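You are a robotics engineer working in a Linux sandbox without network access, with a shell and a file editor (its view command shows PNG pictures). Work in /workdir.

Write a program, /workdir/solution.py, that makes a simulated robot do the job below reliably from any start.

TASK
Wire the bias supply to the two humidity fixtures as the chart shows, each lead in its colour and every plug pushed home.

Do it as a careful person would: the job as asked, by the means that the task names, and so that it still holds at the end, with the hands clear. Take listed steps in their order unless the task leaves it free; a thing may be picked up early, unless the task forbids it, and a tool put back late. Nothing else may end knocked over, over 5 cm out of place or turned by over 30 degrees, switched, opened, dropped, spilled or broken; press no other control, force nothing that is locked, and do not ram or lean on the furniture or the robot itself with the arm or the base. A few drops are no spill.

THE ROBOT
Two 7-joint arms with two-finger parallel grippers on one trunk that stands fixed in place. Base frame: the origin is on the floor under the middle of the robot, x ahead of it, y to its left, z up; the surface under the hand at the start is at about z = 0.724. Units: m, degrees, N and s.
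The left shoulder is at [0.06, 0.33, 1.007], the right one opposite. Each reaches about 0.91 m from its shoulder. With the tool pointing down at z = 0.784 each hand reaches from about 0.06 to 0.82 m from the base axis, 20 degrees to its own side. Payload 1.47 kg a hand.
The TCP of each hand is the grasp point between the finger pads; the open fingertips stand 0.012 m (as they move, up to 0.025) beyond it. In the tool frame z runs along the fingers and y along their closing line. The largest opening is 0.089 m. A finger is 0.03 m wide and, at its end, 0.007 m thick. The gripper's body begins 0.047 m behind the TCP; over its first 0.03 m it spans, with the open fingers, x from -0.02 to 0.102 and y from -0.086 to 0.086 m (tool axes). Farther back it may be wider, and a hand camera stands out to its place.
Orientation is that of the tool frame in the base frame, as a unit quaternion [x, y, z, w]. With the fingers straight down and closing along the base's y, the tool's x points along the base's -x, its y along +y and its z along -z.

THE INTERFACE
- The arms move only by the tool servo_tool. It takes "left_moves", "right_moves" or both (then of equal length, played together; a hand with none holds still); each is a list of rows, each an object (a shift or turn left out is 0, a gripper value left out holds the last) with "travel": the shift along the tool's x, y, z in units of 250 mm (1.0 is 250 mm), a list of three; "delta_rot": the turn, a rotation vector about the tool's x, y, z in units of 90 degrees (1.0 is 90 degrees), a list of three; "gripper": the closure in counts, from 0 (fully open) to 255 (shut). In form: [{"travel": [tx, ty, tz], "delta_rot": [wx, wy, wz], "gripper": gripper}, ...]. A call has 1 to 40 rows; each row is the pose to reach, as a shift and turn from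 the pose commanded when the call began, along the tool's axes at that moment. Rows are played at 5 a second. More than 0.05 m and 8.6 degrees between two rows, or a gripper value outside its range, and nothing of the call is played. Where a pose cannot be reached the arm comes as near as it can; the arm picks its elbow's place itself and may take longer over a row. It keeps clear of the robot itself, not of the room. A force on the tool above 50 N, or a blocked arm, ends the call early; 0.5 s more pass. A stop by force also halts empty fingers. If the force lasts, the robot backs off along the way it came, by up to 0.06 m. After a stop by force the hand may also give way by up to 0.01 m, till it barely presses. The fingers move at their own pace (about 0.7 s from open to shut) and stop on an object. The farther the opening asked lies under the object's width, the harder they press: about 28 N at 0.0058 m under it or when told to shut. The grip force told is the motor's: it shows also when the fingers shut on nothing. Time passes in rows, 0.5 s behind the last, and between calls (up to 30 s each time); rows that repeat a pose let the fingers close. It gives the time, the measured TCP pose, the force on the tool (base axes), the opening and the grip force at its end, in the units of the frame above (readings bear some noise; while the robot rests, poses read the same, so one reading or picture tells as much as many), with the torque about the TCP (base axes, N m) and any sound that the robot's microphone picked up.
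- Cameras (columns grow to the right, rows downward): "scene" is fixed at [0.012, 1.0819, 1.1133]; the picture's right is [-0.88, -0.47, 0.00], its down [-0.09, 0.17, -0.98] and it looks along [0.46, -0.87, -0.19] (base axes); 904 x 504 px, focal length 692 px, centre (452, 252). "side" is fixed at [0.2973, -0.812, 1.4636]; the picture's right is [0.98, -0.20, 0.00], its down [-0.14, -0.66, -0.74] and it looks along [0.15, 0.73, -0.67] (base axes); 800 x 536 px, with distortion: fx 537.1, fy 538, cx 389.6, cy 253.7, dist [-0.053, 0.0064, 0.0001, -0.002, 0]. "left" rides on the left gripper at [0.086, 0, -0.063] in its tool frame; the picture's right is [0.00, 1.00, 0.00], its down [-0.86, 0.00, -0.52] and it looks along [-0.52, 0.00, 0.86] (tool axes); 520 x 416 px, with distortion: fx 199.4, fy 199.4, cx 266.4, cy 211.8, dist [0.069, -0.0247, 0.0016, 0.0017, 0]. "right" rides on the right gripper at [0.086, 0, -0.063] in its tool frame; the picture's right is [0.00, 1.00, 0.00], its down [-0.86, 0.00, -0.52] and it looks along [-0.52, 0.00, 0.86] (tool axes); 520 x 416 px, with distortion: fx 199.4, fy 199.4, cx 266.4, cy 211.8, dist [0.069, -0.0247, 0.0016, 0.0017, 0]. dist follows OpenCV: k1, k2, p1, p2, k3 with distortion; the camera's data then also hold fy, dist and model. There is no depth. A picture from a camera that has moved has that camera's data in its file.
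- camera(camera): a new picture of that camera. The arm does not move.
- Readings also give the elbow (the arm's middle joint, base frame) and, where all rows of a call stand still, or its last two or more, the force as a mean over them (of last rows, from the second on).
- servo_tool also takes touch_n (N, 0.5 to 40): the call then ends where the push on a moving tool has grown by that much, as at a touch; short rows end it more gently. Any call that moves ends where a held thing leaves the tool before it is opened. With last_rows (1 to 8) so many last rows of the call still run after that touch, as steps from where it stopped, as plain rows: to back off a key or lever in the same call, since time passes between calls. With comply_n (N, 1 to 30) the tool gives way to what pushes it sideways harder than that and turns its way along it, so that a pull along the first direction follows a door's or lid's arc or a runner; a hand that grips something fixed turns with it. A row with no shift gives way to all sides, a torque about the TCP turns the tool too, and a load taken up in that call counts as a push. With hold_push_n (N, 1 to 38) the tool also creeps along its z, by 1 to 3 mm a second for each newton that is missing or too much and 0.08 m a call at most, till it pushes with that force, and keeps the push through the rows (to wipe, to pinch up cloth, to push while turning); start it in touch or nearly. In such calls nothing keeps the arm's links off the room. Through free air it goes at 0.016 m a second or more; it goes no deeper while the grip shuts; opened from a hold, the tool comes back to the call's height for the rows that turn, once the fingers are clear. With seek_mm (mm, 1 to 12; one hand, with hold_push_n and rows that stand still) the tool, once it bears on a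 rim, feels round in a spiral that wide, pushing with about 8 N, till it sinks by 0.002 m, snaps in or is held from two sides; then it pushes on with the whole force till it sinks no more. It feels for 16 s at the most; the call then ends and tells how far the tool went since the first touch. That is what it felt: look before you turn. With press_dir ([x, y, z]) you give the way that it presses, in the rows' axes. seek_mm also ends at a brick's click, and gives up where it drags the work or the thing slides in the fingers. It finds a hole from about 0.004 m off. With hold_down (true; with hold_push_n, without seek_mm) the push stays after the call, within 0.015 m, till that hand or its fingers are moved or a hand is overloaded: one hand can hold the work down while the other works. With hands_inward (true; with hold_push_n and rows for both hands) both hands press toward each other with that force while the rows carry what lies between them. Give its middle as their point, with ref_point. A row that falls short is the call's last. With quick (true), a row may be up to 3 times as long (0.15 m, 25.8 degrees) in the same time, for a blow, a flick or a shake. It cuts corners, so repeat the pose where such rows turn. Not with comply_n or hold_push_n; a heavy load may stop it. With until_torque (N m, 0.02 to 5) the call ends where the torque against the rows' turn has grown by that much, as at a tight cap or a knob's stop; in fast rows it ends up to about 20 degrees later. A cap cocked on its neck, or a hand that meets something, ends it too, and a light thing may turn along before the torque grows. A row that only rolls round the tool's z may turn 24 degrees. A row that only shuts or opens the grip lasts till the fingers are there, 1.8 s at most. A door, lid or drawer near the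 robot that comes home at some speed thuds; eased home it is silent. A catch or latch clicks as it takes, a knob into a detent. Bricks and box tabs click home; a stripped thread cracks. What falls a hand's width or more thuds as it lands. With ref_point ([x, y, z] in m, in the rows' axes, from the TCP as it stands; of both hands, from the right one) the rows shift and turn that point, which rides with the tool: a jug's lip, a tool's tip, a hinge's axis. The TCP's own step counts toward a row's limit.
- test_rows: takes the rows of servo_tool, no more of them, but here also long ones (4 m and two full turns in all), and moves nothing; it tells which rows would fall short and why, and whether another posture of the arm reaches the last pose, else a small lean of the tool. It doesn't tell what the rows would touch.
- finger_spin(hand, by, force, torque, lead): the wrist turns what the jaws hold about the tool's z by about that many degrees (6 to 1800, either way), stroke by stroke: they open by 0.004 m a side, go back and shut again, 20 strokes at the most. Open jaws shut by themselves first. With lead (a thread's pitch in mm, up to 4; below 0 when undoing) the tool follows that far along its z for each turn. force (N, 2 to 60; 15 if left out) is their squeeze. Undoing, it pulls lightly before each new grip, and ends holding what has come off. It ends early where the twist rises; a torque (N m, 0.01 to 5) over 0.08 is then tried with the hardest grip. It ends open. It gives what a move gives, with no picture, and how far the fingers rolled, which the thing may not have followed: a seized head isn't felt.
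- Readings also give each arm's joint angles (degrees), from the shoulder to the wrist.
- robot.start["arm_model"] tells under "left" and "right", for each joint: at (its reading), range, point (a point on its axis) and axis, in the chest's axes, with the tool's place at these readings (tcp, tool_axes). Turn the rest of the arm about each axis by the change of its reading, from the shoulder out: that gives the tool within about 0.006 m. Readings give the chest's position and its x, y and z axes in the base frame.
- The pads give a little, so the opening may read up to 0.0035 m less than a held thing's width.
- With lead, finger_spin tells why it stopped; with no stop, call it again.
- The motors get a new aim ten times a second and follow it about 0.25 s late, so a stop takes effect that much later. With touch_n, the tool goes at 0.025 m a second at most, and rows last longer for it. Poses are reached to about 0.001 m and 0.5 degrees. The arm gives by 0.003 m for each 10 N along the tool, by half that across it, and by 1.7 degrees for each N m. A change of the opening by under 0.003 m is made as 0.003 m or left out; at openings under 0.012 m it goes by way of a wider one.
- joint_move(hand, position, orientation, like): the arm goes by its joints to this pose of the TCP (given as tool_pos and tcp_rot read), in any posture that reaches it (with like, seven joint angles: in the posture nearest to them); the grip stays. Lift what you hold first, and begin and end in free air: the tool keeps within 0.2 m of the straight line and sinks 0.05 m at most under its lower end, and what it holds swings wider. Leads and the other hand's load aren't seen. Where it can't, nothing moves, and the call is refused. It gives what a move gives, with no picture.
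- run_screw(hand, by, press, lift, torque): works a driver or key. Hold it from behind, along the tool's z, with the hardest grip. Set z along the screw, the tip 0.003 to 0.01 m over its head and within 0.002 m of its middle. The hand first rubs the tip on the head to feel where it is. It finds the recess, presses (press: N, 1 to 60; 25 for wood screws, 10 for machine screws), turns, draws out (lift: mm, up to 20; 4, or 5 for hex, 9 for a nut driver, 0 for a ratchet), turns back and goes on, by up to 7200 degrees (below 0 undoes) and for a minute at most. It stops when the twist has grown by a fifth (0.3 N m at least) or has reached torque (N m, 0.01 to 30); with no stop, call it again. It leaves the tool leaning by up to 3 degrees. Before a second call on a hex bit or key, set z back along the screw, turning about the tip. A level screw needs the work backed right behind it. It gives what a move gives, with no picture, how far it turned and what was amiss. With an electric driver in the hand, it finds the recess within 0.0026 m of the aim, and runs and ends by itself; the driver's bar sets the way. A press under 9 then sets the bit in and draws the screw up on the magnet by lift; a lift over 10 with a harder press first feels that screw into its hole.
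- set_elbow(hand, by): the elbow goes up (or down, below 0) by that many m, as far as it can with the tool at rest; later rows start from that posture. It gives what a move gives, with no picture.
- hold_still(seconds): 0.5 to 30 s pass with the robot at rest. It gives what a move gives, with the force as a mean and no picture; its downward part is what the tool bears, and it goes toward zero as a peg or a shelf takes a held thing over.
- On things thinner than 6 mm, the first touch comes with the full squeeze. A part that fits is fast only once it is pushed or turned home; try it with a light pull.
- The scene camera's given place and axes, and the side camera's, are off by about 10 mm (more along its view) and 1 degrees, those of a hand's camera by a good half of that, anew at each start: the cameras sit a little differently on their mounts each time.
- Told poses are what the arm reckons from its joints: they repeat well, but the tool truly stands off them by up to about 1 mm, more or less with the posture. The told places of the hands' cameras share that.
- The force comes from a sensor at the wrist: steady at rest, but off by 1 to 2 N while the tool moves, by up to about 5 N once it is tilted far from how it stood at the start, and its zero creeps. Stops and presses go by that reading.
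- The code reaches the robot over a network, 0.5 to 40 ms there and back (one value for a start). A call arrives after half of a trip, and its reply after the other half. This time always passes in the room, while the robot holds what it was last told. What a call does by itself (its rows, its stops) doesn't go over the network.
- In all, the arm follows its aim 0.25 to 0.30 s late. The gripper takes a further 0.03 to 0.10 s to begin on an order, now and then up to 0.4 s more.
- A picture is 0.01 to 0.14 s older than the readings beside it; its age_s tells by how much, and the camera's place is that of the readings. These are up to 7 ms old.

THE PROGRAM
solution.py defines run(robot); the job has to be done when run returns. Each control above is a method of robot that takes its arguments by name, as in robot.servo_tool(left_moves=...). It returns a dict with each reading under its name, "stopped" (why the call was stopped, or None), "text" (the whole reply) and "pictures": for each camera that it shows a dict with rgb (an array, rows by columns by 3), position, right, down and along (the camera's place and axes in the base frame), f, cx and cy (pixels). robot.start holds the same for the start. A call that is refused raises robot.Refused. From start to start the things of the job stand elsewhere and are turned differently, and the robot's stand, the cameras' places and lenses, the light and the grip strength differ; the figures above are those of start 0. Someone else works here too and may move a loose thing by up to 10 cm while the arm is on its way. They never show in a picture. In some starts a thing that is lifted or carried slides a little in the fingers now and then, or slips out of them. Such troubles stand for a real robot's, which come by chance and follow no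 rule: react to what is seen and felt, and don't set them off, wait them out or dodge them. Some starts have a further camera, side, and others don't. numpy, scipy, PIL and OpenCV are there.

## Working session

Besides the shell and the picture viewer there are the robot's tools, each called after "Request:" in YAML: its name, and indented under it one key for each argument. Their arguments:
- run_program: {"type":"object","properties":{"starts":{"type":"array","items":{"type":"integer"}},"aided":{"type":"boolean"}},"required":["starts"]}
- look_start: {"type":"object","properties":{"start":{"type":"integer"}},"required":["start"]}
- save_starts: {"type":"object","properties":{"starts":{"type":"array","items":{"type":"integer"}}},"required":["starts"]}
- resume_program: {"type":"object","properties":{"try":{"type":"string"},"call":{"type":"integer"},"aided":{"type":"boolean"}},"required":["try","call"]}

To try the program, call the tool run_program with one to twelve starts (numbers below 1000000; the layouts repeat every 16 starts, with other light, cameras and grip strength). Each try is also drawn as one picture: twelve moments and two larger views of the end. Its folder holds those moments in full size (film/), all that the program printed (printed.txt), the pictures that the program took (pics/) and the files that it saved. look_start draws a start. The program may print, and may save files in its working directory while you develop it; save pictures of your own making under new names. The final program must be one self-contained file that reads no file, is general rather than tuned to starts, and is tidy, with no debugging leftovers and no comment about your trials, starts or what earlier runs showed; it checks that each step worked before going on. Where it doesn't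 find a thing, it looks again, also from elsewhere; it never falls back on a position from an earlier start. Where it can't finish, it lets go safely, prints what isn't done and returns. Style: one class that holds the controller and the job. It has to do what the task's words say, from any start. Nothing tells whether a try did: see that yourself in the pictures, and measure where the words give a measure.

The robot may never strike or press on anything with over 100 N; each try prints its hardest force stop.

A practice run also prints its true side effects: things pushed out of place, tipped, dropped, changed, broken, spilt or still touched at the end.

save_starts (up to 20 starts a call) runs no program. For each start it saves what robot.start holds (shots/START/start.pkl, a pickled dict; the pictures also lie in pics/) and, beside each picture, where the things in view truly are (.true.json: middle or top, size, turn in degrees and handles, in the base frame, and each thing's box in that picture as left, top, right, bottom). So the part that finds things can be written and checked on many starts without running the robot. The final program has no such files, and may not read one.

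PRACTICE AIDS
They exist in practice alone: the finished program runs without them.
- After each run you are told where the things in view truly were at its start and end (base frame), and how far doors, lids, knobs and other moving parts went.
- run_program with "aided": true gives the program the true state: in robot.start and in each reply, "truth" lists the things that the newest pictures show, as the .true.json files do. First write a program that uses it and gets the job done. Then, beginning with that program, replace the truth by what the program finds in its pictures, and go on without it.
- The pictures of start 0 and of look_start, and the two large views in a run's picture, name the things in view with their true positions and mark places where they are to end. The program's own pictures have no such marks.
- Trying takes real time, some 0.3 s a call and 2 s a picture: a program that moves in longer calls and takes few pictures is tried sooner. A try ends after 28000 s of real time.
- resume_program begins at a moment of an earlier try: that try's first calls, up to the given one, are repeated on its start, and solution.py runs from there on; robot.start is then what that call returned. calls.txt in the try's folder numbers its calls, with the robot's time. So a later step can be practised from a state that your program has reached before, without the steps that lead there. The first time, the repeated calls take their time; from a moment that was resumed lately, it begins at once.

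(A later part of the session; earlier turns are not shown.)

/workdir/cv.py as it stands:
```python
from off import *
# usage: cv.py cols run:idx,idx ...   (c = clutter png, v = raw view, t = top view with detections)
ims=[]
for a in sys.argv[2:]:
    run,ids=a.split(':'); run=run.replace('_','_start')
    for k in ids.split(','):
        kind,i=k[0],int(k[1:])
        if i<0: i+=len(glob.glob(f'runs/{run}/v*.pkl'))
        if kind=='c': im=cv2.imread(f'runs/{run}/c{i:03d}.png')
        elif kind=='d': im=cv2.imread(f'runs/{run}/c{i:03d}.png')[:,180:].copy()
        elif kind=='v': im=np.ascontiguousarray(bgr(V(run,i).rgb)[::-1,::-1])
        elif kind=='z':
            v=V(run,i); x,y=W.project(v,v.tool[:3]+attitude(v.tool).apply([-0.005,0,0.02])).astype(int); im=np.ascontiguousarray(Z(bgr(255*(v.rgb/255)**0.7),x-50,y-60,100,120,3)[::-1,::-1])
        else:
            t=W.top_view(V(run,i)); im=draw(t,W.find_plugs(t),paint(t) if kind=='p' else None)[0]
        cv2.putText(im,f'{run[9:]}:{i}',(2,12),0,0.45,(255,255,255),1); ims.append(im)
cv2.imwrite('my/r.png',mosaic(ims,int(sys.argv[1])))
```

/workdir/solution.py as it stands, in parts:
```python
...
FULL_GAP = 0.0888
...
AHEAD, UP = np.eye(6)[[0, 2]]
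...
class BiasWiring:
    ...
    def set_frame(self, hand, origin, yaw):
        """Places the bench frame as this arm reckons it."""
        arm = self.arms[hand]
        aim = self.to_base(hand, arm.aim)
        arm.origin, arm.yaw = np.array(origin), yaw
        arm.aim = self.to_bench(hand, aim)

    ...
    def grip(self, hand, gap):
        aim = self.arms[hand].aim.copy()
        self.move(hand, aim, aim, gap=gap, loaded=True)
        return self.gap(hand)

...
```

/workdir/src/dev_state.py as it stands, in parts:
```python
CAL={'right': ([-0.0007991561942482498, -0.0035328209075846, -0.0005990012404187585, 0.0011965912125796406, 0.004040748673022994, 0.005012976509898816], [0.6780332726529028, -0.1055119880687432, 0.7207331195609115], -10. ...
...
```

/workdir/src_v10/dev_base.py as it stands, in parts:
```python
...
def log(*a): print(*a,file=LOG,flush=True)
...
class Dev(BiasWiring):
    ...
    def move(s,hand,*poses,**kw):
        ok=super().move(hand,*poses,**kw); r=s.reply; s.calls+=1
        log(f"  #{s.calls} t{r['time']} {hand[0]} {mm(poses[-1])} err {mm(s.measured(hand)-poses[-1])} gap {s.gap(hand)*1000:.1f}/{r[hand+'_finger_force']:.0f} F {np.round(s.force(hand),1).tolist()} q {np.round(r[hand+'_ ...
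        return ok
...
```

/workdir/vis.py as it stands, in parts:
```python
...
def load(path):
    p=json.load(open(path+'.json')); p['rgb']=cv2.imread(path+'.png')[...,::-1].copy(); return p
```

```bash
cd /workdir && cat src/g_job.py src/dev_base.py src/dev_job.py; ls runs/017_start109 runs/017_start109/film; grep -n "^41[5-9]\|^ *41[5-9]" runs/017_start109/calls.txt | cut -c1-400
```

```text
    # ------------------------------------------------------------------ the job

    def jack_margin(self, hand, sense, lean, plug):
        pose = pose_at((-0.02, JACK_Y[plug.jack]), FINGERTIP + JACK_Z, pitch=lean)
        return self.reach_margin(hand, sense, pose)

    def can_reach(self, plug, xy):
        """Whether one hold could take a plug from a spot to its jack."""
        return any(self.jack_margin(*stance, lean, plug) > 0
                   and self.reach_margin(*stance, grasp_at(xy, plug.yaw, lean)) > 0
                   for lean, stance in product(LEANS, STANCES))

    def choose_hand(self, plug):
        """The hand, elbow sense and lean that best reach a plug and then its jack."""
        def merit(choice):
            hand, sense, lean = choice
            arm = self.arms[hand]
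            at_plug = self.reach_margin(hand, sense, grasp_at(plug.xy, plug.yaw, lean))
            at_jack = self.jack_margin(hand, sense, lean, plug)
            return (100 * min(at_plug, 0) + 20 * np.clip(at_jack, -4, 0) - 2 * lean
                    + 1.5 * np.clip(min(at_plug, at_jack), 0, 8) + 6 * (sense == SIDE[hand])
                    + 4 * (sense == arm.sense) + 3 * (not arm.resting))

        return max(((*stance, lean) for stance, lean in product(STANCES, LEANS)), key=merit)

    def hand_for(self, plug):
        """Readies the best hand for a plug; gives that hand and its lean."""
        hand, sense, lean = self.choose_hand(plug)
        self.take_hand(hand, sense)
        return hand, lean

    def find_again(self, plug):
        """Looks for a loose plug from the hand that is to take it; gives the top view."""
        spot = x, y = plug.xy
        search = [(0.0, y), (-0.22, y), (-0.1, y + 0.16), (-0.1, y - 0.16), (x, y + 0.04)]
        for _ in range(len(search) + 3):
            hand, _ = self.hand_for(plug)
            top = self.observe(hand, spot)
            if not plug.in_view and search:
                spot = search.pop(0)
            elif plug.in_view and (np.linalg.norm(plug.xy - spot) > 0.06
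                                   or self.choose_hand(plug)[0] != hand):
                spot = plug.xy
            else:
                break
        return top

    def advance(self, top, plug):
        """Takes the next step with a loose plug: frees it, or takes it and plugs it in."""
        mate, hold = plug.mate, plug.xy - HOLD * heading(plug.yaw)
        hand, sense, lean = self.choose_hand(plug)
        cord = self.trace_cord(top, plug)
        clutter = self.clutter(top, plug, cord)
        upon, between, beside = (self.crowding(top, clutter, hold, plug.yaw, across=width)
                                 for width in (3, 12, 20))
        blocked = (not plug.in_view or not self.hand_fits(hold, plug.yaw)
                   or self.reach_margin(hand, sense, grasp_at(plug.xy, plug.yaw, lean)) < -3)
        hindered = blocked or between > 8 or beside > 150 or plug.balked or self.trapped(plug)
        tangled = not plug.in_view or plug.failures > 2 or beside > 600 and len(plug.holds) > 1
        can_hoist = mate.home and plug.hoists < 2
        plug.balked = False
        if hindered and len(plug.holds) < PULLS + plug.failures and not (tangled and can_hoist):
            plan = self.plan_pull(top, clutter, plug, cord)
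            if plan:
                self.pull(plug, plan)
                return
        if can_hoist and (blocked or upon > 8 or tangled):
            plug.holds, plug.failures, plug.hoists = [], 0, plug.hoists + 1
            self.hoist(mate)
            return
        plug.failures += 1
        if blocked or upon > 8 and not mate.home and plug.failures < 3:
            return
        self.take_hand(hand, sense)
        grasp = self.pick(hand, plug, lean, beside > 8)
        if grasp is None:
            plug.balked = beside > 8 or plug.failures > 1
            return
        covered = self.crowding(top, clutter, plug.xy, plug.yaw, (0, 30), 9) > 8
        if between > 8 or covered or self.under_wiring(plug.xy, 0.02) or self.trapped(mate):
            plug.wary = mate.wary = True
        self.connect(hand, plug, grasp, 0.03 * covered)
        if plug.home:
            mate.holds, mate.failures = [], 0

    def next_end(self, lead):
        """The end of a lead to see to next; wired first, it shouldn't cover or drag the other."""
        def cost(end):
            x, y = end.mate.xy
            spread = (JACK_Y[end.jack] - y) * np.sign(end.mate.jack - end.jack)
            awkward = abs(spread - 0.08) if spread > 0.08 or x < -0.15 else 1 - spread
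            urgent = self.trapped(end) and len(end.holds) < PULLS
            return end.failures, -1 - end.xy[0] if urgent else awkward

        return min((end for end in lead if not end.home), key=cost, default=None)

    def wire_lead(self, lead):
        for plug in lead:
            plug.holds, plug.failures, plug.hoists, plug.balked = [], 0, 0, False
        for _ in range(30):
            plug = self.next_end(lead)
            if plug is None or plug.failures > 4:
                return
            top = self.find_again(plug)
            if self.next_end(lead) is not plug:
                plug = plug.mate
                top = self.find_again(plug)
            self.advance(top, plug)

    def hindrance(self, lead):
        """How much wiring a lead now would upset the others.

        Its bow would cover their plugs; and of two leads that overlap, the right one lies on top.
        """
        def side(plug):
            return plug.xy[1] + plug.mate.xy[1]

        lanes = np.vstack([lane(plug) for plug in lead])
        return sum(in_bow(lead[0], other.xy) * (0.6 if self.under_wiring(other.xy) else 1)
                   + 10 * (side(other) < side(lead[0]) and cdist(lanes, lane(other)).min() < 0.012)
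                   for other in self.others(lead[0]))

    def seated(self, top, plug):
        """Whether a plug shows at its jack, with the rear of its body where it should be."""
        along = np.arange(-0.036, -0.014, 0.00025)
        spots = plug.xy + grid(along, 0.001 * np.arange(-7, 8)).reshape(-1, len(along), 2)
        width = self.sample(top, top.cover[plug.colour], spots).sum(0)
        rear = along[ndimage.gaussian_filter1d(width, 6, order=1).argmax()]
        parallax = 0.007 * (plug.xy[0] - top.eye[0]) / top.eye[2]
        return self.filled(top, plug) > 0.25 and abs(rear + parallax - BODY_REAR) < 0.0013

    def inspect(self):
        """Looks along the panels and sees to any plug that doesn't look home."""
        doubtful = []
        for hand in sorted(SIDE, key=lambda name: self.arms[name].resting):
            self.take_hand(hand, SIDE[hand])
            for y in SIDE[hand] * np.array([0.072, 0.265]):
                self.travel(hand, self.within_reach(hand, pose_at((-0.02, y), VIEW_Z, pitch=5)))
                top = self.top_view(self.look(hand), JACK_Z)
                doubtful += [plug for plug in self.plugs if plug.home
                             and abs(plug.xy[1] - y) < 0.07 and not self.seated(top, plug)]
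        for plug in doubtful:
            self.press_home(plug)

    def let_go(self):
        """Lays down whatever the hands hold and takes them clear."""
        for hand, arm in self.arms.items():
            if 0.001 < self.gap(hand) < 0.016:
                spot = pose_at((min(arm.aim[0], -0.1), arm.aim[1]), arm.aim[2], arm.aim[3])
                self.move(hand, spot, pose_at(spot, FINGERTIP + 0.005, spot[3]), touch_n=5)
                self.grip(hand, OPEN_GAP)
            if arm.sense:
                self.park(hand)

    def attempt(self, step, *details):
        """Runs a step of the job; where the robot refuses a move, lets go and gives None."""
        try:
            return step(*details)
        except self.robot.Refused as refusal:
            print(f"A move was refused: {refusal}")
        with suppress(self.robot.Refused):
            self.let_go()
        return None

    def prepare(self):
        """Finds the jacks with both hands and then the plugs; tells whether all were found."""
        for hand in SIDE:
            self.rest(hand, SIDE[hand])
        for hand in SIDE:
            if self.arms[hand].jacks is None and not self.calibrate(hand):
                return False
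        return self.survey()

    def wire(self):
        """Does the job; gives a list of what is not done."""
        if not any(self.attempt(self.prepare) for _ in range(2)):
            return ["all of the wiring, as the jacks or the plugs were not found"]
        for _ in range(3):
            leads = [(plug, plug.mate) for plug in self.plugs[::2]]
            while leads:
                first = np.argmin([self.hindrance(lead) for lead in leads])
                self.attempt(self.wire_lead, leads.pop(first))
            self.attempt(self.inspect)
            if all(plug.home for plug in self.plugs):
                break
        return [f"the {plug.colour} plug for jack {JACKS[plug.jack]}"
                for plug in self.plugs if not plug.home]

    def run(self):
        for item in self.wire():
            print(f"Not done: {item}.")
        self.attempt(self.let_go)

import pickle, time, os
LOG=open('log.txt','w')
np.set_printoptions(suppress=True,linewidth=200,precision=4)
def log(*a): print(*a,file=LOG,flush=True)
def mm(p): return '['+' '.join(f'{v:.1f}' for v in np.r_[np.array(p[:3])*1000,p[3:]])+']'
class Dev(BiasWiring):
    n=0; calls=0
    def move(s,hand,*poses,**kw):
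        ok=super().move(hand,*poses,**kw); r=s.reply; s.calls+=1
        log(f"  #{s.calls} t{r['time']} {hand[0]} {mm(poses[-1])} err {mm(s.measured(hand)-poses[-1])} gap {s.gap(hand)*1000:.1f}/{r[hand+'_finger_force']:.0f} F {np.round(s.force(hand),1).tolist()} q {np.round(r[hand+'_joint angles']).astype(int).tolist()}",r.get('heard',''),(r['stopped'] or '')[:90],'OUT' if 'out of reach' in r['text'] else '')
        return ok
    def rest(s,hand,sense):
        o=super().rest(hand,sense); r=s.reply; s.calls+=1
        log(f"  #{s.calls} t{r['time']} rest {hand} {sense} q {np.round(r[hand+'_joint angles']).astype(int).tolist()}"); return o
    def shoot(s,hand):
        v=super().shoot(hand); a=s.arms[hand]; s.calls+=2
        d=dict(vars(v)); d['rgb']=v.rgb.astype(np.uint8); d['cal']=(a.mount,a.origin,a.yaw); d['jacks']=a.jacks
        pickle.dump(d,open(f'v{s.n:03d}.pkl','wb')); log(f'  #{s.calls} view {s.n} {hand}'); s.n+=1
        return v
    def adjust(s,hand,views):
        pre=[len(v.pairs) for v in views]
        ok=super().adjust(hand,views); a=s.arms[hand]
        log('adjust',hand,ok,pre,[len(v.pairs) for v in views],'mount',mm(a.mount[:3]),'origin',mm(a.origin),round(a.yaw,2))
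        return ok
    def nm(s,p): return f"{p.colour}->{JACKS[p.jack]} at {np.round(p.xy*1000).tolist()} {p.yaw:.0f}"
    def wire_lead(s,l):
        if l[0].home and l[1].home: return
        log('CONNECT',s.nm(l[0])); super().wire_lead(l); log('RESULT',JACKS[l[0].jack],l[0].home and l[1].home)
    def find_plugs(s,top):
        pl=super().find_plugs(top); log('  found',[(p.colour[-1],*np.round(p.xy*1000).astype(int).tolist(),int(p.yaw),round(float(p.score),2)) for p in pl]); return pl
    def find_again(s,p):
        t=super().find_again(p)
        if not p.in_view: log(f'LOST:{JACKS[p.jack]}:{s.n-1}')
        return t
    def clutter(s,top,plug,cord):
        c=super().clutter(top,plug,cord)
        im=np.clip(top.rgb*150,0,255).astype(np.uint8)[...,::-1].copy(); b=im.copy(); b[c>0]=(b[c>0]//2)+np.array([127,0,127],np.uint8)
        C=lambda p:np.int32(np.round((p-top.corner)*1000))[:,::-1].copy()
        cv2.polylines(b,[C(cord[:,:2])],False,(0,255,0),1)
        cv2.polylines(b,[C(place(np.array([(-22,-20),(-22,20),(6,20),(6,0),(28,0),(6,0),(6,-20)])*.001,plug.xy,plug.yaw))],True,(0,255,0),1)
        cv2.imwrite(f'c{s.n-1:03d}.png',b[::-1,::-1][60:360,110:410])
        pickle.dump((s.plugs,s.arms),open(f's{s.n-1:03d}.pkl','wb'))
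        log('SEEN',s.n-1,s.nm(plug),'crowd',round(float(s.crowding(top,c,plug.xy-HOLD*heading(plug.yaw),plug.yaw))),'cord',len(cord))
        return c
    def plan_pull(s,top,*a):
        t=time.time(); p=super().plan_pull(top,*a); log('PULL',p and (p.hand,p.sense,round(float(p.cost),2),mm(p.hold[:4]),mm(p.shift)),round(time.time()-t,1))
        if p:
            f=f'c{s.n-1:03d}.png'; b=cv2.imread(f); C=lambda q:(np.array([519-110,399-60])-np.int32(np.round((q-top.corner)*1000))[:,::-1]).astype(np.int32)
            cv2.polylines(b,[C(place(np.array([(-14,-18),(-14,18),(14,18),(14,-18)])*.001,p.hold[:2],p.hold[3])),C(np.array([p.hold[:2],p.hold[:2]+p.shift]))],True,(255,255,255),1); cv2.imwrite(f,b)
        return p
    def pick(s,hand,*a):
        r=super().pick(hand,*a); log('PICK',hand,s.arms[hand].sense,a[1:],None if r is None else round(r[2],4)); return r
    def push(s,hand,*a):
        r=super().push(hand,*a)
        if r!='home': s.shoot(hand)
        log('PUSH',r); return r
    def put_down(s,*a):
        log('PUTDOWN'); return super().put_down(*a)
    def hoist(s,*a):
        log('HOIST'); return super().hoist(*a)
    def press_home(s,p):
        super().press_home(p); log('CHECK pressed',JACKS[p.jack],p.home)
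    def seated(s,top,p):
        r=super().seated(top,p); log('INFO seated' if r else 'CHECK unseated',s.n-1,JACKS[p.jack],round(float(s.filled(top,p)),2)); return r
def run(robot):
    j=Dev(robot); t=time.time()
    try:
        j.run()
    except Exception:
        import traceback; log(traceback.format_exc()); print(traceback.format_exc()[-400:])
    log('END',sum(p.home for p in j.plugs),'real',time.time()-t,'sim',j.reply['time'])
runs/017_start109:
c020.png
c021.png
c022.png
c023.png
c024.png
c025.png
c026.png
c027.png
c028.png
c029.png
c030.png
c031.png
c032.png
c033.png
c034.png
c035.png
c036.png
c037.png
c039.png
c041.png
c042.png
c043.png
c044.png
c045.png
c046.png
c047.png
c048.png
c049.png
calls.txt
film
film.png
log.txt
pics
printed.txt
s020.pkl
s021.pkl
s022.pkl
s023.pkl
s024.pkl
s025.pkl
s026.pkl
s027.pkl
s028.pkl
s029.pkl
s030.pkl
s031.pkl
s032.pkl
s033.pkl
s034.pkl
s035.pkl
s036.pkl
s037.pkl
s039.pkl
s041.pkl
s042.pkl
s043.pkl
s044.pkl
s045.pkl
s046.pkl
s047.pkl
s048.pkl
s049.pkl
solution.py
v000.pkl
v001.pkl
v002.pkl
v003.pkl
v004.pkl
v005.pkl
v006.pkl
v007.pkl
v008.pkl
v009.pkl
v010.pkl
v011.pkl
v012.pkl
v013.pkl
v014.pkl
v015.pkl
v016.pkl
v017.pkl
v018.pkl
v019.pkl
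v020.pkl
v021.pkl
v022.pkl
v023.pkl
v024.pkl
v025.pkl
v026.pkl
v027.pkl
v028.pkl
v029.pkl
v030.pkl
v031.pkl
v032.pkl
v033.pkl
v034.pkl
v035.pkl
v036.pkl
v037.pkl
v038.pkl
v039.pkl
v040.pkl
v041.pkl
v042.pkl
v043.pkl
v044.pkl
v045.pkl
v046.pkl
v047.pkl
v048.pkl
v049.pkl
v050.pkl
v051.pkl
v052.pkl
v053.pkl

runs/017_start109/film:
00_0s.png
01_38s.png
02_75s.png
03_97s.png
04_138s.png
05_198s.png
06_275s.png
07_396s.png
08_570s.png
09_667s.png
10_787s.png
11_914s.png
415:415 761.2 s servo_tool
416:416 764.9 s servo_tool
417:417 765.6 s servo_tool
418:418 766.8 s servo_tool
419:419 769.6 s joint_move
```

```bash
cd /workdir && grep -n "SEEN 44" -A 22 runs/017_start109/log.txt | cut -c1-330; python cv.py 2 017_109:c44,v44,c45,v45
```

```text
469:SEEN 44 yellow->5 at [-52.0, 209.0] 12 crowd 504 cord 39
470-PULL ('right', -1, 0.2, '[-126.3 194.4 25.0 13.0]', '[-176.1 -37.4]') 0.1
471-  #408 t750.1 r [-126.3 194.4 75.0 13.0 0.0 0.0] err [-0.2 1.1 0.8 -0.0 0.1 -0.2] gap 20.5/0 F [-1.2, 0.6, 0.2] q [-1, 58, 64, 91, -56, 67, -131]   
472-  #409 t753.0 r [-126.3 194.4 22.0 13.0 0.0 0.0] err [0.3 0.8 3.1 -0.2 -0.1 -0.2] gap 20.5/0 F [-0.7, 0.4, 0.5] q [1, 62, 59, 91, -59, 63, -130]  stopped in row 2 (right hand): the force on the tool changed by as much as was asked; the  
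473-  #410 t753.8 r [-126.0 195.3 25.6 12.8 -0.1 -0.2] err [-0.1 -0.1 -0.5 0.0 0.0 0.0] gap 20.5/0 F [-0.7, 0.5, 0.1] q [1, 62, 59, 91, -59, 63, -130]   
474-  #411 t755.2 r [-126.0 195.2 25.5 12.8 -0.1 -0.2] err [0.0 -0.8 -0.3 0.0 -0.1 0.5] gap 3.3/28 F [-0.7, 0.4, -0.2] q [0, 62, 59, 91, -59, 62, -130]   
475-  #412 t756.0 r [-126.0 195.2 33.5 12.8 -0.1 -0.2] err [-0.2 -1.1 -0.3 0.0 -0.1 0.5] gap 3.3/28 F [-0.4, 0.6, 0.0] q [0, 61, 60, 91, -58, 63, -130]   
476-  #413 t758.9 r [-302.3 157.0 43.0 13.0 0.0 0.0] err [133.3 26.4 0.7 0.3 0.4 0.3] gap 3.3/28 F [2.2, -0.0, 0.2] q [-6, 56, 62, 104, -58, 59, -126]  stopped in row 3 (right hand): the force on the tool changed by as much as was asked; the  
477-  #414 t759.6 r [-157.3 185.9 43.7 13.3 0.4 0.3] err [-1.5 0.8 -1.2 0.0 -0.5 -0.2] gap 3.3/28 F [-0.7, 0.3, 0.2] q [-4, 57, 62, 100, -58, 61, -128]   
478-  #415 t761.2 r [-157.7 186.2 43.4 13.3 0.3 0.2] err [-0.9 0.6 -0.7 0.0 -0.4 -0.2] gap 21.1/0 F [-0.5, 0.3, 0.3] q [-4, 57, 62, 100, -58, 61, -128]   
479-  #416 t764.9 r [-157.7 186.2 115.0 13.3 0.3 0.2] err [1.4 0.4 -4.6 -0.2 0.0 -0.0] gap 21.1/0 F [2.2, 0.3, -1.0] q [-7, 51, 67, 99, -52, 66, -130]  stopped in row 2 (right hand): the force on the tool changed by as much as was asked; the  
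480-  #417 t765.6 r [-144.4 188.1 110.4 13.1 0.3 0.2] err [-2.3 0.9 -1.1 0.1 -0.2 -0.1] gap 21.1/0 F [-1.1, -0.0, 0.0] q [-5, 52, 66, 96, -51, 67, -132]   
481-  #418 t766.8 r [-336.7 -401.4 233.9 -58.4 0.0 0.0] err [193.9 545.2 -109.8 63.3 3.4 1.0] gap 75.2/3 F [0.0, 0.9, 2.0] q [-15, 46, 68, 105, -50, 61, -126]  stopped in row 3 (right hand): the force on the tool passed its limit at 61 N (the reading 
482-  #419 t769.6 rest right -1 q [-120, 50, 109, 124, -47, 81, -127]
483-  #420 t771.5 l [-52.8 258.3 150.0 0.0 -20.0 0.0] err [-0.3 -0.2 -1.0 0.1 0.3 0.1] gap 88.9/0 F [-0.6, -0.2, -0.1] q [-37, 56, 75, 92, -39, 87, -123]   
484-  #422 view 45 left
485-  found [('w', -61, 264, 10, 1.61), ('w', -84, 200, 12, 1.54)]
486-SEEN 45 yellow->A3 at [-61.0, 264.0] 10 crowd 90 cord 45
487-PULL ('left', 1, 0.07, '[-192.1 251.9 25.0 -6.0]', '[-149.9 5.2]') 0.1
488-  #423 t774.4 l [-192.1 251.9 75.0 -6.0 0.0 0.0] err [0.0 0.5 0.4 -0.0 0.1 -0.1] gap 20.9/0 F [-0.1, -0.1, 0.4] q [-53, 44, 83, 137, -58, 54, -102]   
489-  #424 t777.4 l [-192.1 251.9 22.0 -6.0 0.0 0.0] err [0.4 -0.7 3.3 -0.0 -0.0 -0.1] gap 20.9/0 F [-0.6, 0.5, 0.6] q [-45, 46, 72, 137, -65, 49, -98]  stopped in row 2 (left hand): the force on the tool changed by as much as was asked; the c 
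490-  #425 t778.1 l [-191.7 251.2 25.8 -6.0 -0.0 -0.1] err [-0.1 0.2 -0.5 0.0 0.0 0.0] gap 20.9/0 F [-0.4, 0.1, 0.3] q [-45, 46, 72, 137, -65, 49, -98]   
491-  #426 t779.3 l [-191.7 251.3 25.6 -6.0 -0.0 -0.1] err [0.5 0.8 -0.2 0.0 0.0 0.0] gap 2.9/28 F [-0.9, -0.2, 0.0] q [-46, 46, 72, 137, -65, 49, -98]   
```

View /workdir/my/r.png

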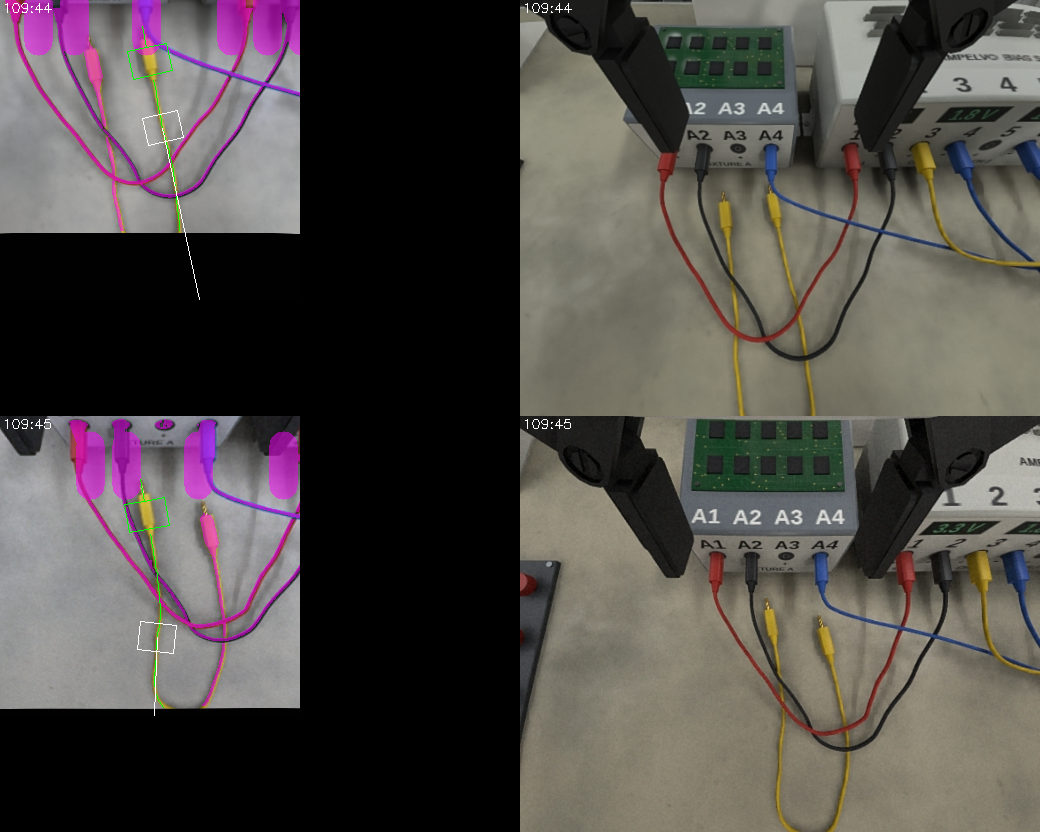

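```bash
cd /workdir && cat src/dev_exp.py src/dev_state.py; cat build.sh; cat ed.py; ls runs/017_start109/pics | head -5; ls runs | tail -15
```

```text
def run(robot):
  j=Dev(robot); restore(j)
  for h in SIDE: j.arms[h].resting=True
  try:
    for a,c,b in CHART:
        ends=[SimpleNamespace(colour=c,jack=k,xy=j.arms['left'].jacks[k,:2]-[0.012,0],yaw=0.0,home=True,in_view=False,missing=False,wary=False) for k in sorted(map(JACKS.index,(a,b)))]
        ends[0].mate,ends[1].mate=ends[1],ends[0]; j.plugs+=ends
    D={JACKS[p.jack]:p for p in j.plugs}
    for name,out in (('2',0.011),('7',0.008),('B4',0.015),('A3',0.007),('1',0.009)):
        h,g=j.grip_at_jack(D[name]); j.move(h,j.arms[h].aim-out*AHEAD,step=0.003,loaded=True); j.move(h,j.measured(h)); j.grip(h,OPEN_GAP)
    j.prepare=lambda:True
    once=[1]; ins=j.insert
    def insert(*a):
        if once: once.pop(); robot.servo_tool(left_moves=[{"travel":[1,0,0]}])
        return ins(*a)
    j.insert=insert
    j.run()
  except Exception:
    import traceback; log(traceback.format_exc()); print(traceback.format_exc()[-400:])
  log('END',sum(p.home for p in j.plugs),'real 0 sim',j.reply['time'])
CAL={'right': ([-0.0007991561942482498, -0.0035328209075846, -0.0005990012404187585, 0.0011965912125796406, 0.004040748673022994, 0.005012976509898816], [0.6780332726529028, -0.1055119880687432, 0.7207331195609115], -10.233241254155299, [[2.7856670339803908e-05, 0.3189720515244758, 0.04252189194140231], [2.7856670339803908e-05, 0.2829720515244758, 0.04245863027457827], [2.7856670339803908e-05, 0.24697205152447577, 0.04239536860775422], [2.7856670339803908e-05, 0.2109720515244758, 0.04233210694093017], [-0.0001359894210809221, 0.12607645932643857, 0.042455624854546216], [-0.0001359894210809221, 0.09007645932643858, 0.04239236318772217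], [-0.0001359894210809221, 0.054076459326438585, 0.04232910152089812], [-0.0001359894210809221, 0.018076459326438594, 0.042265839854074075], [-0.0001359894210809221, -0.01792354067356141, 0.042202578187250026], [-0.0001359894210809221, -0.053923540673561414, 0.04213931652042598], [-0.0001359894210809221, -0.08992354067356138, 0.042076054853601934], [-0.0001359894210809221, -0.12592354067356143, 0.042012793186777884], [0.00010569418236191307, -0.2110478940323659, 0.04144418278841701], [0.00010569418236191307, -0.2470478940323659, 0.04138092112159296], [0.00010569418236191307, -0.28304789403236585, 0.04131765945476891], [0.00010569418236191307, -0.31904789403236583, 0.04125439778794487]]), 'left': ([0.0034004160925056428, 0.0036080389364710435, 0.003454254368844273, -0.0074037129688538485, 0.005956321651539065, -0.006802425802194261], [0.67738812402393, -0.10541223506131035, 0.7195590608133484], -10.171235739157712, [[-0.00012532556267474894, 0.31896217048239384, 0.04228453301816194], [-0.00012532556267474894, 0.28296217048239386, 0.0422638416277107], [-0.00012532556267474894, 0.24696217048239386, 0.04224315023725945], [-0.00012532556267474894, 0.21096217048239388, 0.042222458846808204], [9.2426025948943e-05, 0.12603660394783484, 0.042050844570155975], [9.2426025948943e-05, 0.09003660394783485, 0.04203015317970473], [9.2426025948943e-05, 0.054036603947834855, 0.04200946178925349], [9.2426025948943e-05, 0.01803660394783486, 0.041988770398802236], [9.2426025948943e-05, -0.017963396052165143, 0.04196807900835099], [9.2426025948943e-05, -0.053963396052165144, 0.04194738761789974], [9.2426025948943e-05, -0.08996339605216512, 0.0419266962274485], [9.2426025948943e-05, -0.12596339605216517, 0.04190600483699725], [3.073664584421847e-05, -0.21099878450325876, 0.04180015423295311],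 [3.073664584421847e-05, -0.24699878450325877, 0.04177946284250186], [3.073664584421847e-05, -0.2829987845032587, 0.04175877145205061], [3.073664584421847e-05, -0.3189987845032587, 0.04173808006159937]])}
def restore(j):
    for h,(m,o,y,k) in CAL.items():
        a=j.arms[h]; a.mount=np.array(m); a.jacks=np.array(k); j.set_frame(h,o,y); a.sense=SIDE[h]
cd /workdir; cat src/[a-z]_*.py src/dev_base.py src/dev_job.py > solution.py; python -m pyflakes solution.py 2>/dev/null; python -m py_compile solution.py
def sub(f,*pairs):
    f='/workdir/src/'+f+'.py'; s=open(f).read()
    for a,b in pairs:
        if isinstance(a,tuple):
            i=s.index(a[0]); j=s.index(a[1],i) if a[1] else len(s); s=s[:i]+b+s[j:]
        else:
            assert s.count(a)==1,(f,a,s.count(a)); s=s.replace(a,b)
    open(f,'w').write(s)
000_left.json
000_left.png
000_right.json
000_right.png
000_scene.json
014_start133
015_start133
016_start133
017_start102
017_start103
017_start104
017_start106
017_start108
017_start109
017_start110
017_start113
017_start114
017_start115
017_start144
017_start165
```

```bash
cd /workdir && python - <<'E'
import pickle,numpy as np
plugs,arms=pickle.load(open('runs/017_start109/s044.pkl','rb'))
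cal={h:(a.mount.tolist(),a.origin.tolist(),float(a.yaw),a.jacks.tolist(),a.sense) for h,a in arms.items()}
open('src/dev_state.py','w').write('CAL='+repr(cal)+'''
def restore(j):
    for h,(m,o,y,k,s) in CAL.items():
        a=j.arms[h]; a.mount=np.array(m); a.jacks=np.array(k); j.set_frame(h,o,y); a.sense=s
''')
E
cat > src/dev_exp.py <<'E'
def run(robot):
  j=Dev(robot); restore(j)
  def snap(tag):
    for cam in ('scene','side','right'):
        try:
            d=robot.camera(camera=cam)['pictures'][cam]; cv2.imwrite(f'x_{tag}_{cam}.png',np.asarray(d['rgb'])[...,::-1])
        except Exception as e: log('no',cam)
  try:
    h='right'; a=j.arms[h]
    snap('0')
    j.move(h,a.aim+(0.08-a.aim[2])*UP,touch_n=5); snap('1')
    j.move(h,a.aim+(0.115-a.aim[2])*UP,touch_n=3); snap('2')
    j.move(h,a.aim+0.03*AHEAD,touch_n=3); snap('3')
    j.grip(h,FULL_GAP); snap('4')
    j.move(h,a.aim+(0.16-a.aim[2])*UP,touch_n=3); snap('5')
  except Exception:
    import traceback; log(traceback.format_exc()); print(traceback.format_exc()[-400:])
E
cat src/[a-z]_*.py src/dev_base.py src/dev_state.py <(sed -n '/^def run/q;p' src/dev_job.py) src/dev_exp.py > /tmp/s.py 2>/dev/null; cat src/[a-z]_*.py src/dev_base.py src/dev_state.py src/dev_exp.py > solution.py; python -m py_compile solution.py
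```

```text
(no output)
```

Request:
resume_program:
  try: "017_start109"
  call: 415

```text
start 109: the program ran to its end; ended at 772 s after 23 calls; force stops 0; side effects: none; picture: runs/018_start109/film.png
truly, at the start (base frame, m): red test lead middle [0.376, 0.27, 0.728]; red banana plug middle [0.476, 0.34, 0.732], turned -69.0 degrees; red banana plug middle [0.496, 0.287, 0.732], turned -69.0 degrees; black test lead middle [0.386, -0.011, 0.728]; black banana plug middle [0.487, 0.066, 0.732], turned -65.0 degrees; black banana plug middle [0.51, 0.015, 0.732], turned -65.0 degrees; yellow test lead middle [0.439, 0.095, 0.728]; yellow banana plug middle [0.538, 0.17, 0.732], turned -66.0 degrees; yellow banana plug middle [0.56, 0.119, 0.732], turned -66.0 degrees; blue test lead middle [0.434, -0.107, 0.729]; blue banana plug middle [0.525, -0.027, 0.732], turned -62.0 degrees; blue banana plug middle [0.551, -0.076, 0.732], turned -59.0 degrees; yellow test lead middle [0.503, -0.439, 0.728]; yellow banana plug middle [0.569, -0.338, 0.732], turned -47.0 degrees; yellow banana plug middle [0.608, -0.379, 0.732], turned -47.0 degrees; blue test lead middle [0.5, -0.331, 0.728]
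truly, at the end (base frame, m): red test lead middle [0.492, 0.115, 0.749]; red banana plug middle [0.574, 0.235, 0.768], turned -76.0 degrees; red banana plug middle [0.618, 0.048, 0.768], turned -77.0 degrees; black test lead middle [0.494, 0.081, 0.745]; black banana plug middle [0.582, 0.2, 0.768], turned -77.0 degrees; black banana plug middle [0.626, 0.013, 0.768], turned -77.0 degrees; yellow test lead middle [0.421, 0.1, 0.728]; yellow banana plug middle [0.538, 0.17, 0.732], turned -66.0 degrees; yellow banana plug middle [0.532, 0.104, 0.732], turned -65.0 degrees; blue test lead middle [0.562, -0.04, 0.758]; blue banana plug middle [0.599, 0.13, 0.768], turned -78.0 degrees; blue banana plug middle [0.659, -0.128, 0.768], turned 103.0 degrees; yellow test lead middle [0.58, -0.165, 0.753]; yellow banana plug middle [0.635, -0.023, 0.768], turned -77.0 degrees; yellow banana plug middle [0.695, -0.28, 0.768], turned -77.0 degrees; blue test lead middle [0.576, -0.21, 0.745]
```

```bash
cd /workdir && cut -c1-260 runs/018_start109/log.txt; ls runs/018_start109; python - <<'E'
import cv2,numpy as np,glob
d='runs/018_start109/'
ims=[cv2.imread(d+f'x_{k}_right.png') for k in range(6)]
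cv2.imwrite('my/r.png',np.vstack([np.hstack(ims[:3]),np.hstack(ims[3:])]))
E
```

```text
  #1 t763.4 r [-158.7 186.6 80.0 13.3 -0.1 0.0] err [0.7 0.9 0.8 -0.0 0.1 -0.0] gap 21.1/0 F [-0.1, 0.3, -0.4] q [-5, 54, 65, 100, -54, 64, -129]   
  #2 t765.0 r [-158.5 186.9 115.0 13.3 -0.1 0.0] err [1.2 -0.9 -21.5 -0.0 0.1 -0.0] gap 21.1/0 F [-0.3, 0.2, -0.4] q [-6, 52, 66, 100, -53, 65, -130]  stopped in row 1 (right hand): the force on the tool changed by as much as was asked; the  
  #3 t766.9 r [-127.3 186.0 93.5 13.3 0.0 0.0] err [-0.7 0.9 -0.5 -0.1 -0.1 0.0] gap 21.1/0 F [-0.5, 0.1, 0.2] q [-3, 55, 64, 92, -53, 67, -133]   
  #4 t768.6 r [-127.5 186.2 93.4 13.3 -0.0 0.0] err [-0.7 0.7 -0.3 0.0 -0.1 0.0] gap 88.9/0 F [-0.2, 0.3, 0.1] q [-3, 55, 64, 92, -53, 67, -133]   
  #5 t772.0 r [-127.5 186.2 160.0 13.3 -0.0 0.0] err [-1.3 0.5 0.1 0.0 -0.1 0.0] gap 88.9/0 F [-0.6, 0.6, 0.5] q [-4, 50, 68, 90, -47, 73, -136]   
calls.txt
film
film.png
log.txt
pics
printed.txt
solution.py
x_0_right.png
x_0_scene.png
x_0_side.png
x_1_right.png
x_1_scene.png
x_1_side.png
x_2_right.png
x_2_scene.png
x_2_side.png
x_3_right.png
x_3_scene.png
x_3_side.png
x_4_right.png
x_4_scene.png
x_4_side.png
x_5_right.png
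x_5_scene.png
x_5_side.png
```

View /workdir/my/r.png

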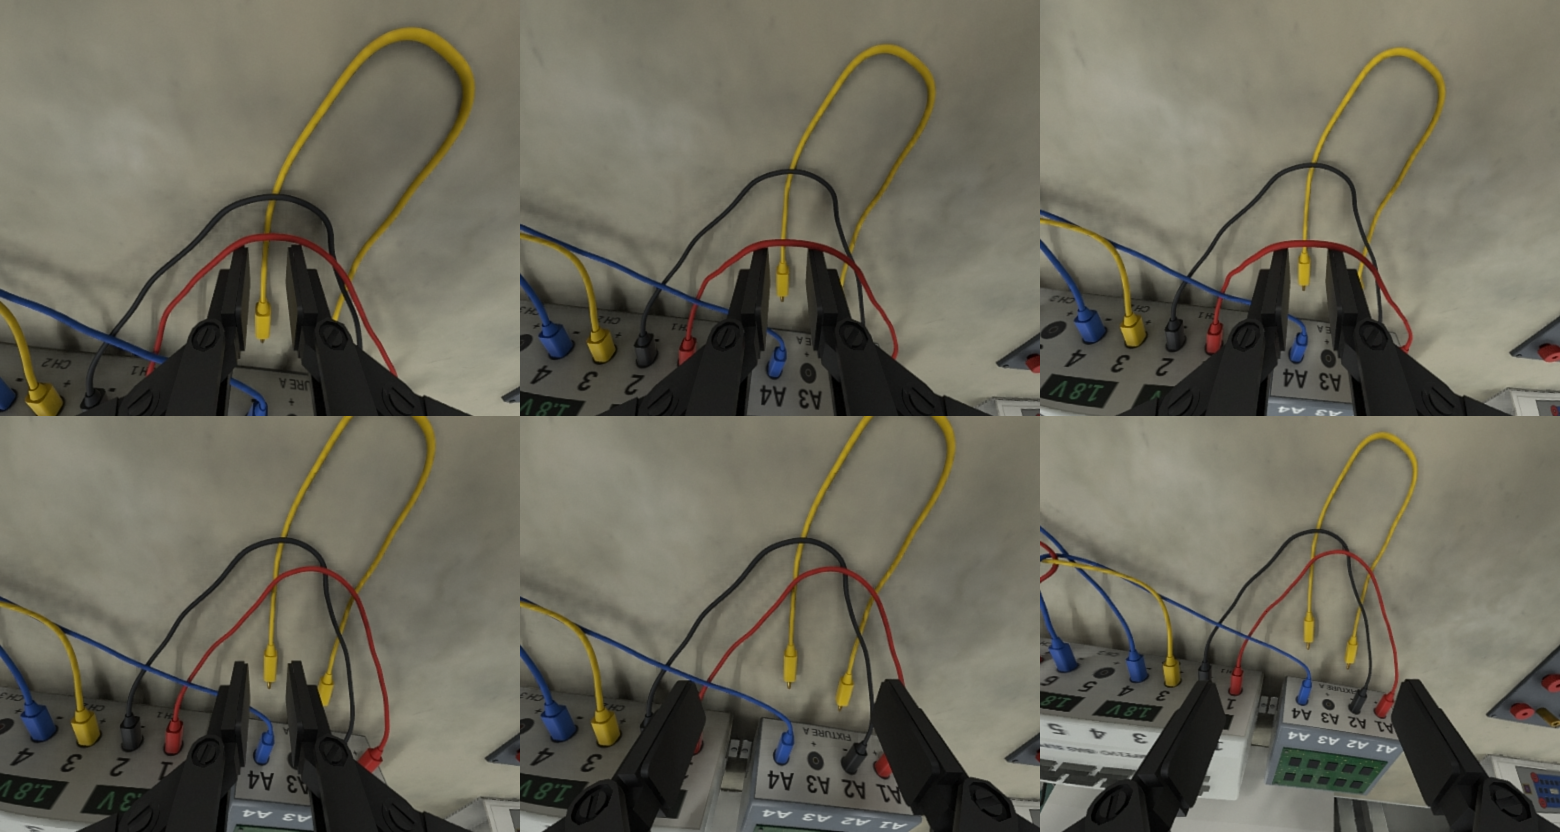

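```bash
cd /workdir && python - <<'E'
import glob,re
for f in sorted(glob.glob('runs/01[047]_*/log.txt')):
    L=open(f).read().split('\n'); ctx=''
    for i,l in enumerate(L):
        if re.match(r'(PULL|PICK|HOIST|PUTDOWN|PUSH|SEEN)',l): ctx=l[:90]
        m=re.search(r'#(\d+) t\S+ (\w) \[(\S+) (\S+) (\S+) .*?err \[(\S+) (\S+) (\S+) .*F (\[.*?\])',l)
        if m and 'stopped' in l and float(m[5])>36:
            print(f[5:17],m[1],m[2],m[3],m[4],m[5],'err',m[6],m[7],m[8],m[9],'|',ctx)
E
```

```text
010_start20/ 500 r -46.0 18.0 130.0 err -100.4 -232.0 21.0 [4.2, -0.2, -2.9] | PICK right -1 True 0.0289
010_start20/ 510 r -46.0 18.0 130.0 err -102.3 -229.6 16.0 [4.2, -0.6, -3.1] | PICK right -1 False 0.027
010_start20/ 520 r -46.0 18.0 130.0 err -101.6 -228.5 16.6 [3.7, -0.7, -2.9] | PICK right -1 False 0.0266
010_start22/ 143 r -293.6 116.9 43.0 err 129.2 55.5 0.9 [1.8, -0.8, 0.0] | PULL ('right', -1, 0.11, '[-129.1 190.1 0.0 30.0]', '[-164.4 -73.2]') 0.1
010_start27/ 384 r -260.1 -259.5 43.0 err 78.7 29.8 1.1 [2.4, -0.7, 0.0] | PULL ('right', -1, 0.06, '[-162.8 -220.2 0.0 34.0]', '[-97.4 -39.3]') 0.2
010_start27/ 411 r -272.4 -342.6 43.0 err 2.5 2.1 0.7 [1.6, 1.2, -0.2] | PULL ('right', 1, 0.1, '[-207.6 -280.1 0.0 90.0]', '[-64.7 -62.5]') 0.2
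010_start28/ 148 r -253.7 235.0 43.0 err 68.5 1.4 1.2 [1.6, 0.2, -0.1] | PULL ('right', -1, 0.3, '[-118.7 239.7 0.0 14.0]', '[-134.9 -4.7]') 0.1
010_start29/ 270 r -218.8 -54.1 43.0 err 96.3 14.2 0.6 [2.6, 1.1, 0.2] | PULL ('right', 1, 0.07, '[-114.8 -39.5 0.0 33.0]', '[-104.0 -14.6]') 0.1
010_start29/ 331 l -324.7 216.2 43.0 err 187.9 33.5 -5.9 [1.7, 0.8, 0.5] | PULL ('left', 1, 0.12, '[-132.7 250.0 0.0 14.0]', '[-192.0 -33.9]') 0.1
010_start29/ 343 r -292.9 196.2 43.0 err 122.1 -1.6 0.1 [3.1, -1.3, 0.3] | PULL ('right', -1, 0.12, '[-127.9 196.2 0.0 17.0]', '[-165.0 0.0]') 0.1
010_start29/ 345 r -335.1 -401.9 235.4 err 174.4 567.6 -116.0 [5.4, 0.9, -2.0] | PULL ('right', -1, 0.12, '[-127.9 196.2 0.0 17.0]', '[-165.0 0.0]') 0.1
010_start31/ 148 r -264.8 184.5 43.0 err 81.9 30.1 -0.1 [1.2, -0.1, -0.4] | PULL ('right', -1, 0.14, '[-95.6 246.1 0.0 18.0]', '[-169.1 -61.6]') 0.1
010_start31/ 158 r -256.7 131.9 43.0 err 66.3 47.2 0.6 [2.3, 0.6, -0.4] | PULL ('right', -1, 0.05, '[-159.6 202.5 0.0 36.0]', '[-97.1 -70.5]') 0.2
010_start31/ 168 r -274.6 164.1 43.0 err 86.8 11.3 1.4 [2.5, -0.5, -0.3] | PULL ('right', -1, 0.06, '[-140.9 182.9 0.0 8.0]', '[-133.7 -18.8]') 0.1
010_start31/ 208 r -230.8 130.3 43.0 err 41.9 6.5 0.3 [2.0, -0.6, -0.3] | PULL ('right', -1, 0.2, '[-142.2 146.0 0.0 -18.0]', '[-88.6 -15.6]') 0.2
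010_start32/ 519 r -210.0 -100.0 130.0 err 175.1 154.6 -57.1 [-3.0, -0.6, 0.2] | PUTDOWN
014_start100 276 r -46.0 126.0 202.6 err -180.6 108.2 -104.5 [0.1, 0.2, -0.1] | PICK right -1 (0, np.False_) 0.0268
014_start100 470 r -316.7 -294.3 43.0 err 75.5 75.8 1.1 [2.1, 1.4, -0.2] | PULL ('right', -1, 0.19, '[-191.7 -164.8 25.0 -8.0]', '[-125.0 -129.5]') 0.1
014_start100 502 r -310.4 -150.2 43.0 err 103.8 -26.3 0.1 [2.1, 0.5, -0.1] | PULL ('right', -1, 0.18, '[-194.0 -179.2 25.0 -14.0]', '[-116.4 29.0]') 0.2
014_start100 514 r -352.4 -149.9 43.0 err 116.3 -12.9 0.4 [2.5, 0.3, 0.1] | PULL ('right', -1, 0.19, '[-218.2 -164.0 25.0 -28.0]', '[-134.3 14.1]') 0.2
014_start100 526 r -357.1 -119.1 43.0 err 103.1 -29.4 1.2 [1.7, 0.5, 0.0] | PULL ('right', -1, 0.19, '[-241.7 -152.2 25.0 -30.0]', '[-115.4 33.1]') 0.2
014_start101 242 l -27.6 -18.0 65.1 err -1.6 0.8 -1.1 [-1.1, 0.6, -0.1] | PICK left 1 (12, np.False_) 0.0291
014_start111 153 r -263.5 183.4 43.0 err 72.2 26.0 0.2 [2.1, -0.0, 1.3] | PULL ('right', -1, 0.19, '[-94.4 245.0 25.0 19.0]', '[-169.1 -61.6]') 0.1
014_start125 502 r -243.9 -314.1 43.0 err 39.5 27.0 0.7 [2.4, -0.4, -0.2] | PULL ('right', 1, 0.03, '[-195.4 -278.8 25.0 36.0]', '[-48.5 -35.3]') 0.2
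014_start125 541 r -46.0 54.0 130.0 err -176.3 -274.5 80.7 [0.1, -0.2, -0.1] | PICK right 1 (0, np.False_) 0.0263
017_start104 367 r -46.0 -283.0 202.6 err -95.7 208.4 -123.2 [4.2, 1.5, -1.8] | PICK right -1 (0, np.True_) 0.0295
017_start104 379 r -46.0 -283.0 202.6 err -94.7 207.2 -116.2 [4.1, 1.7, -1.7] | PICK right -1 (0, np.False_) 0.0282
017_start104 450 r -262.2 -282.0 43.0 err 71.5 77.6 0.8 [4.0, -0.3, 0.2] | PULL ('right', 1, 0.32, '[-171.8 -181.7 25.0 85.0]', '[-90.3 -100.3]') 0.2
017_start104 464 l -240.1 -161.1 43.0 err 65.3 50.3 0.0 [2.0, 0.8, 0.4] | PULL ('left', 1, 0.11, '[-169.2 -105.6 25.0 79.0]', '[-70.9 -55.4]') 0.3
017_start108 158 r -251.5 289.6 43.0 err 60.5 -25.4 0.2 [0.5, -0.5, 0.1] | PULL ('right', -1, 0.16, '[-126.4 239.0 25.0 15.0]', '[-125.2 50.6]') 0.1
017_start108 179 r -258.7 232.5 43.0 err 84.7 15.0 -0.5 [0.7, 0.5, -0.3] | PULL ('right', -1, 0.04, '[-170.1 248.1 25.0 24.0]', '[-88.6 -15.6]') 0.2
017_start108 189 r -46.0 -18.0 130.0 err -80.2 279.2 24.4 [-0.3, 0.0, -1.6] | PICK right -1 (0, np.False_) 0.0265
017_start109 413 r -302.3 157.0 43.0 err 133.3 26.4 0.7 [2.2, -0.0, 0.2] | PULL ('right', -1, 0.2, '[-126.3 194.4 25.0 13.0]', '[-176.1 -37.4]') 0.1
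017_start109 416 r -157.7 186.2 115.0 err 1.4 0.4 -4.6 [2.2, 0.3, -1.0] | PULL ('right', -1, 0.2, '[-126.3 194.4 25.0 13.0]', '[-176.1 -37.4]') 0.1
017_start109 418 r -336.7 -401.4 233.9 err 193.9 545.2 -109.8 [0.0, 0.9, 2.0] | PULL ('right', -1, 0.2, '[-126.3 194.4 25.0 13.0]', '[-176.1 -37.4]') 0.1
017_start110 182 r -46.0 -18.0 130.0 err -125.4 259.6 -103.4 [0.0, -0.2, 1.0] | PICK right -1 (0, np.False_) 0.0267
017_start115 175 l -376.5 167.7 43.0 err 5.6 1.2 0.4 [0.7, -0.7, 0.2] | PULL ('left', 1, 0.03, '[-303.1 183.3 25.0 6.0]', '[-73.4 -15.6]') 0.2
017_start144 156 l -274.3 194.3 43.0 err 82.9 33.8 -0.0 [1.2, 0.4, 0.4] | PULL ('left', 1, 0.65, '[-135.2 250.5 25.0 36.0]', '[-139.1 -56.2]') 0.1
```

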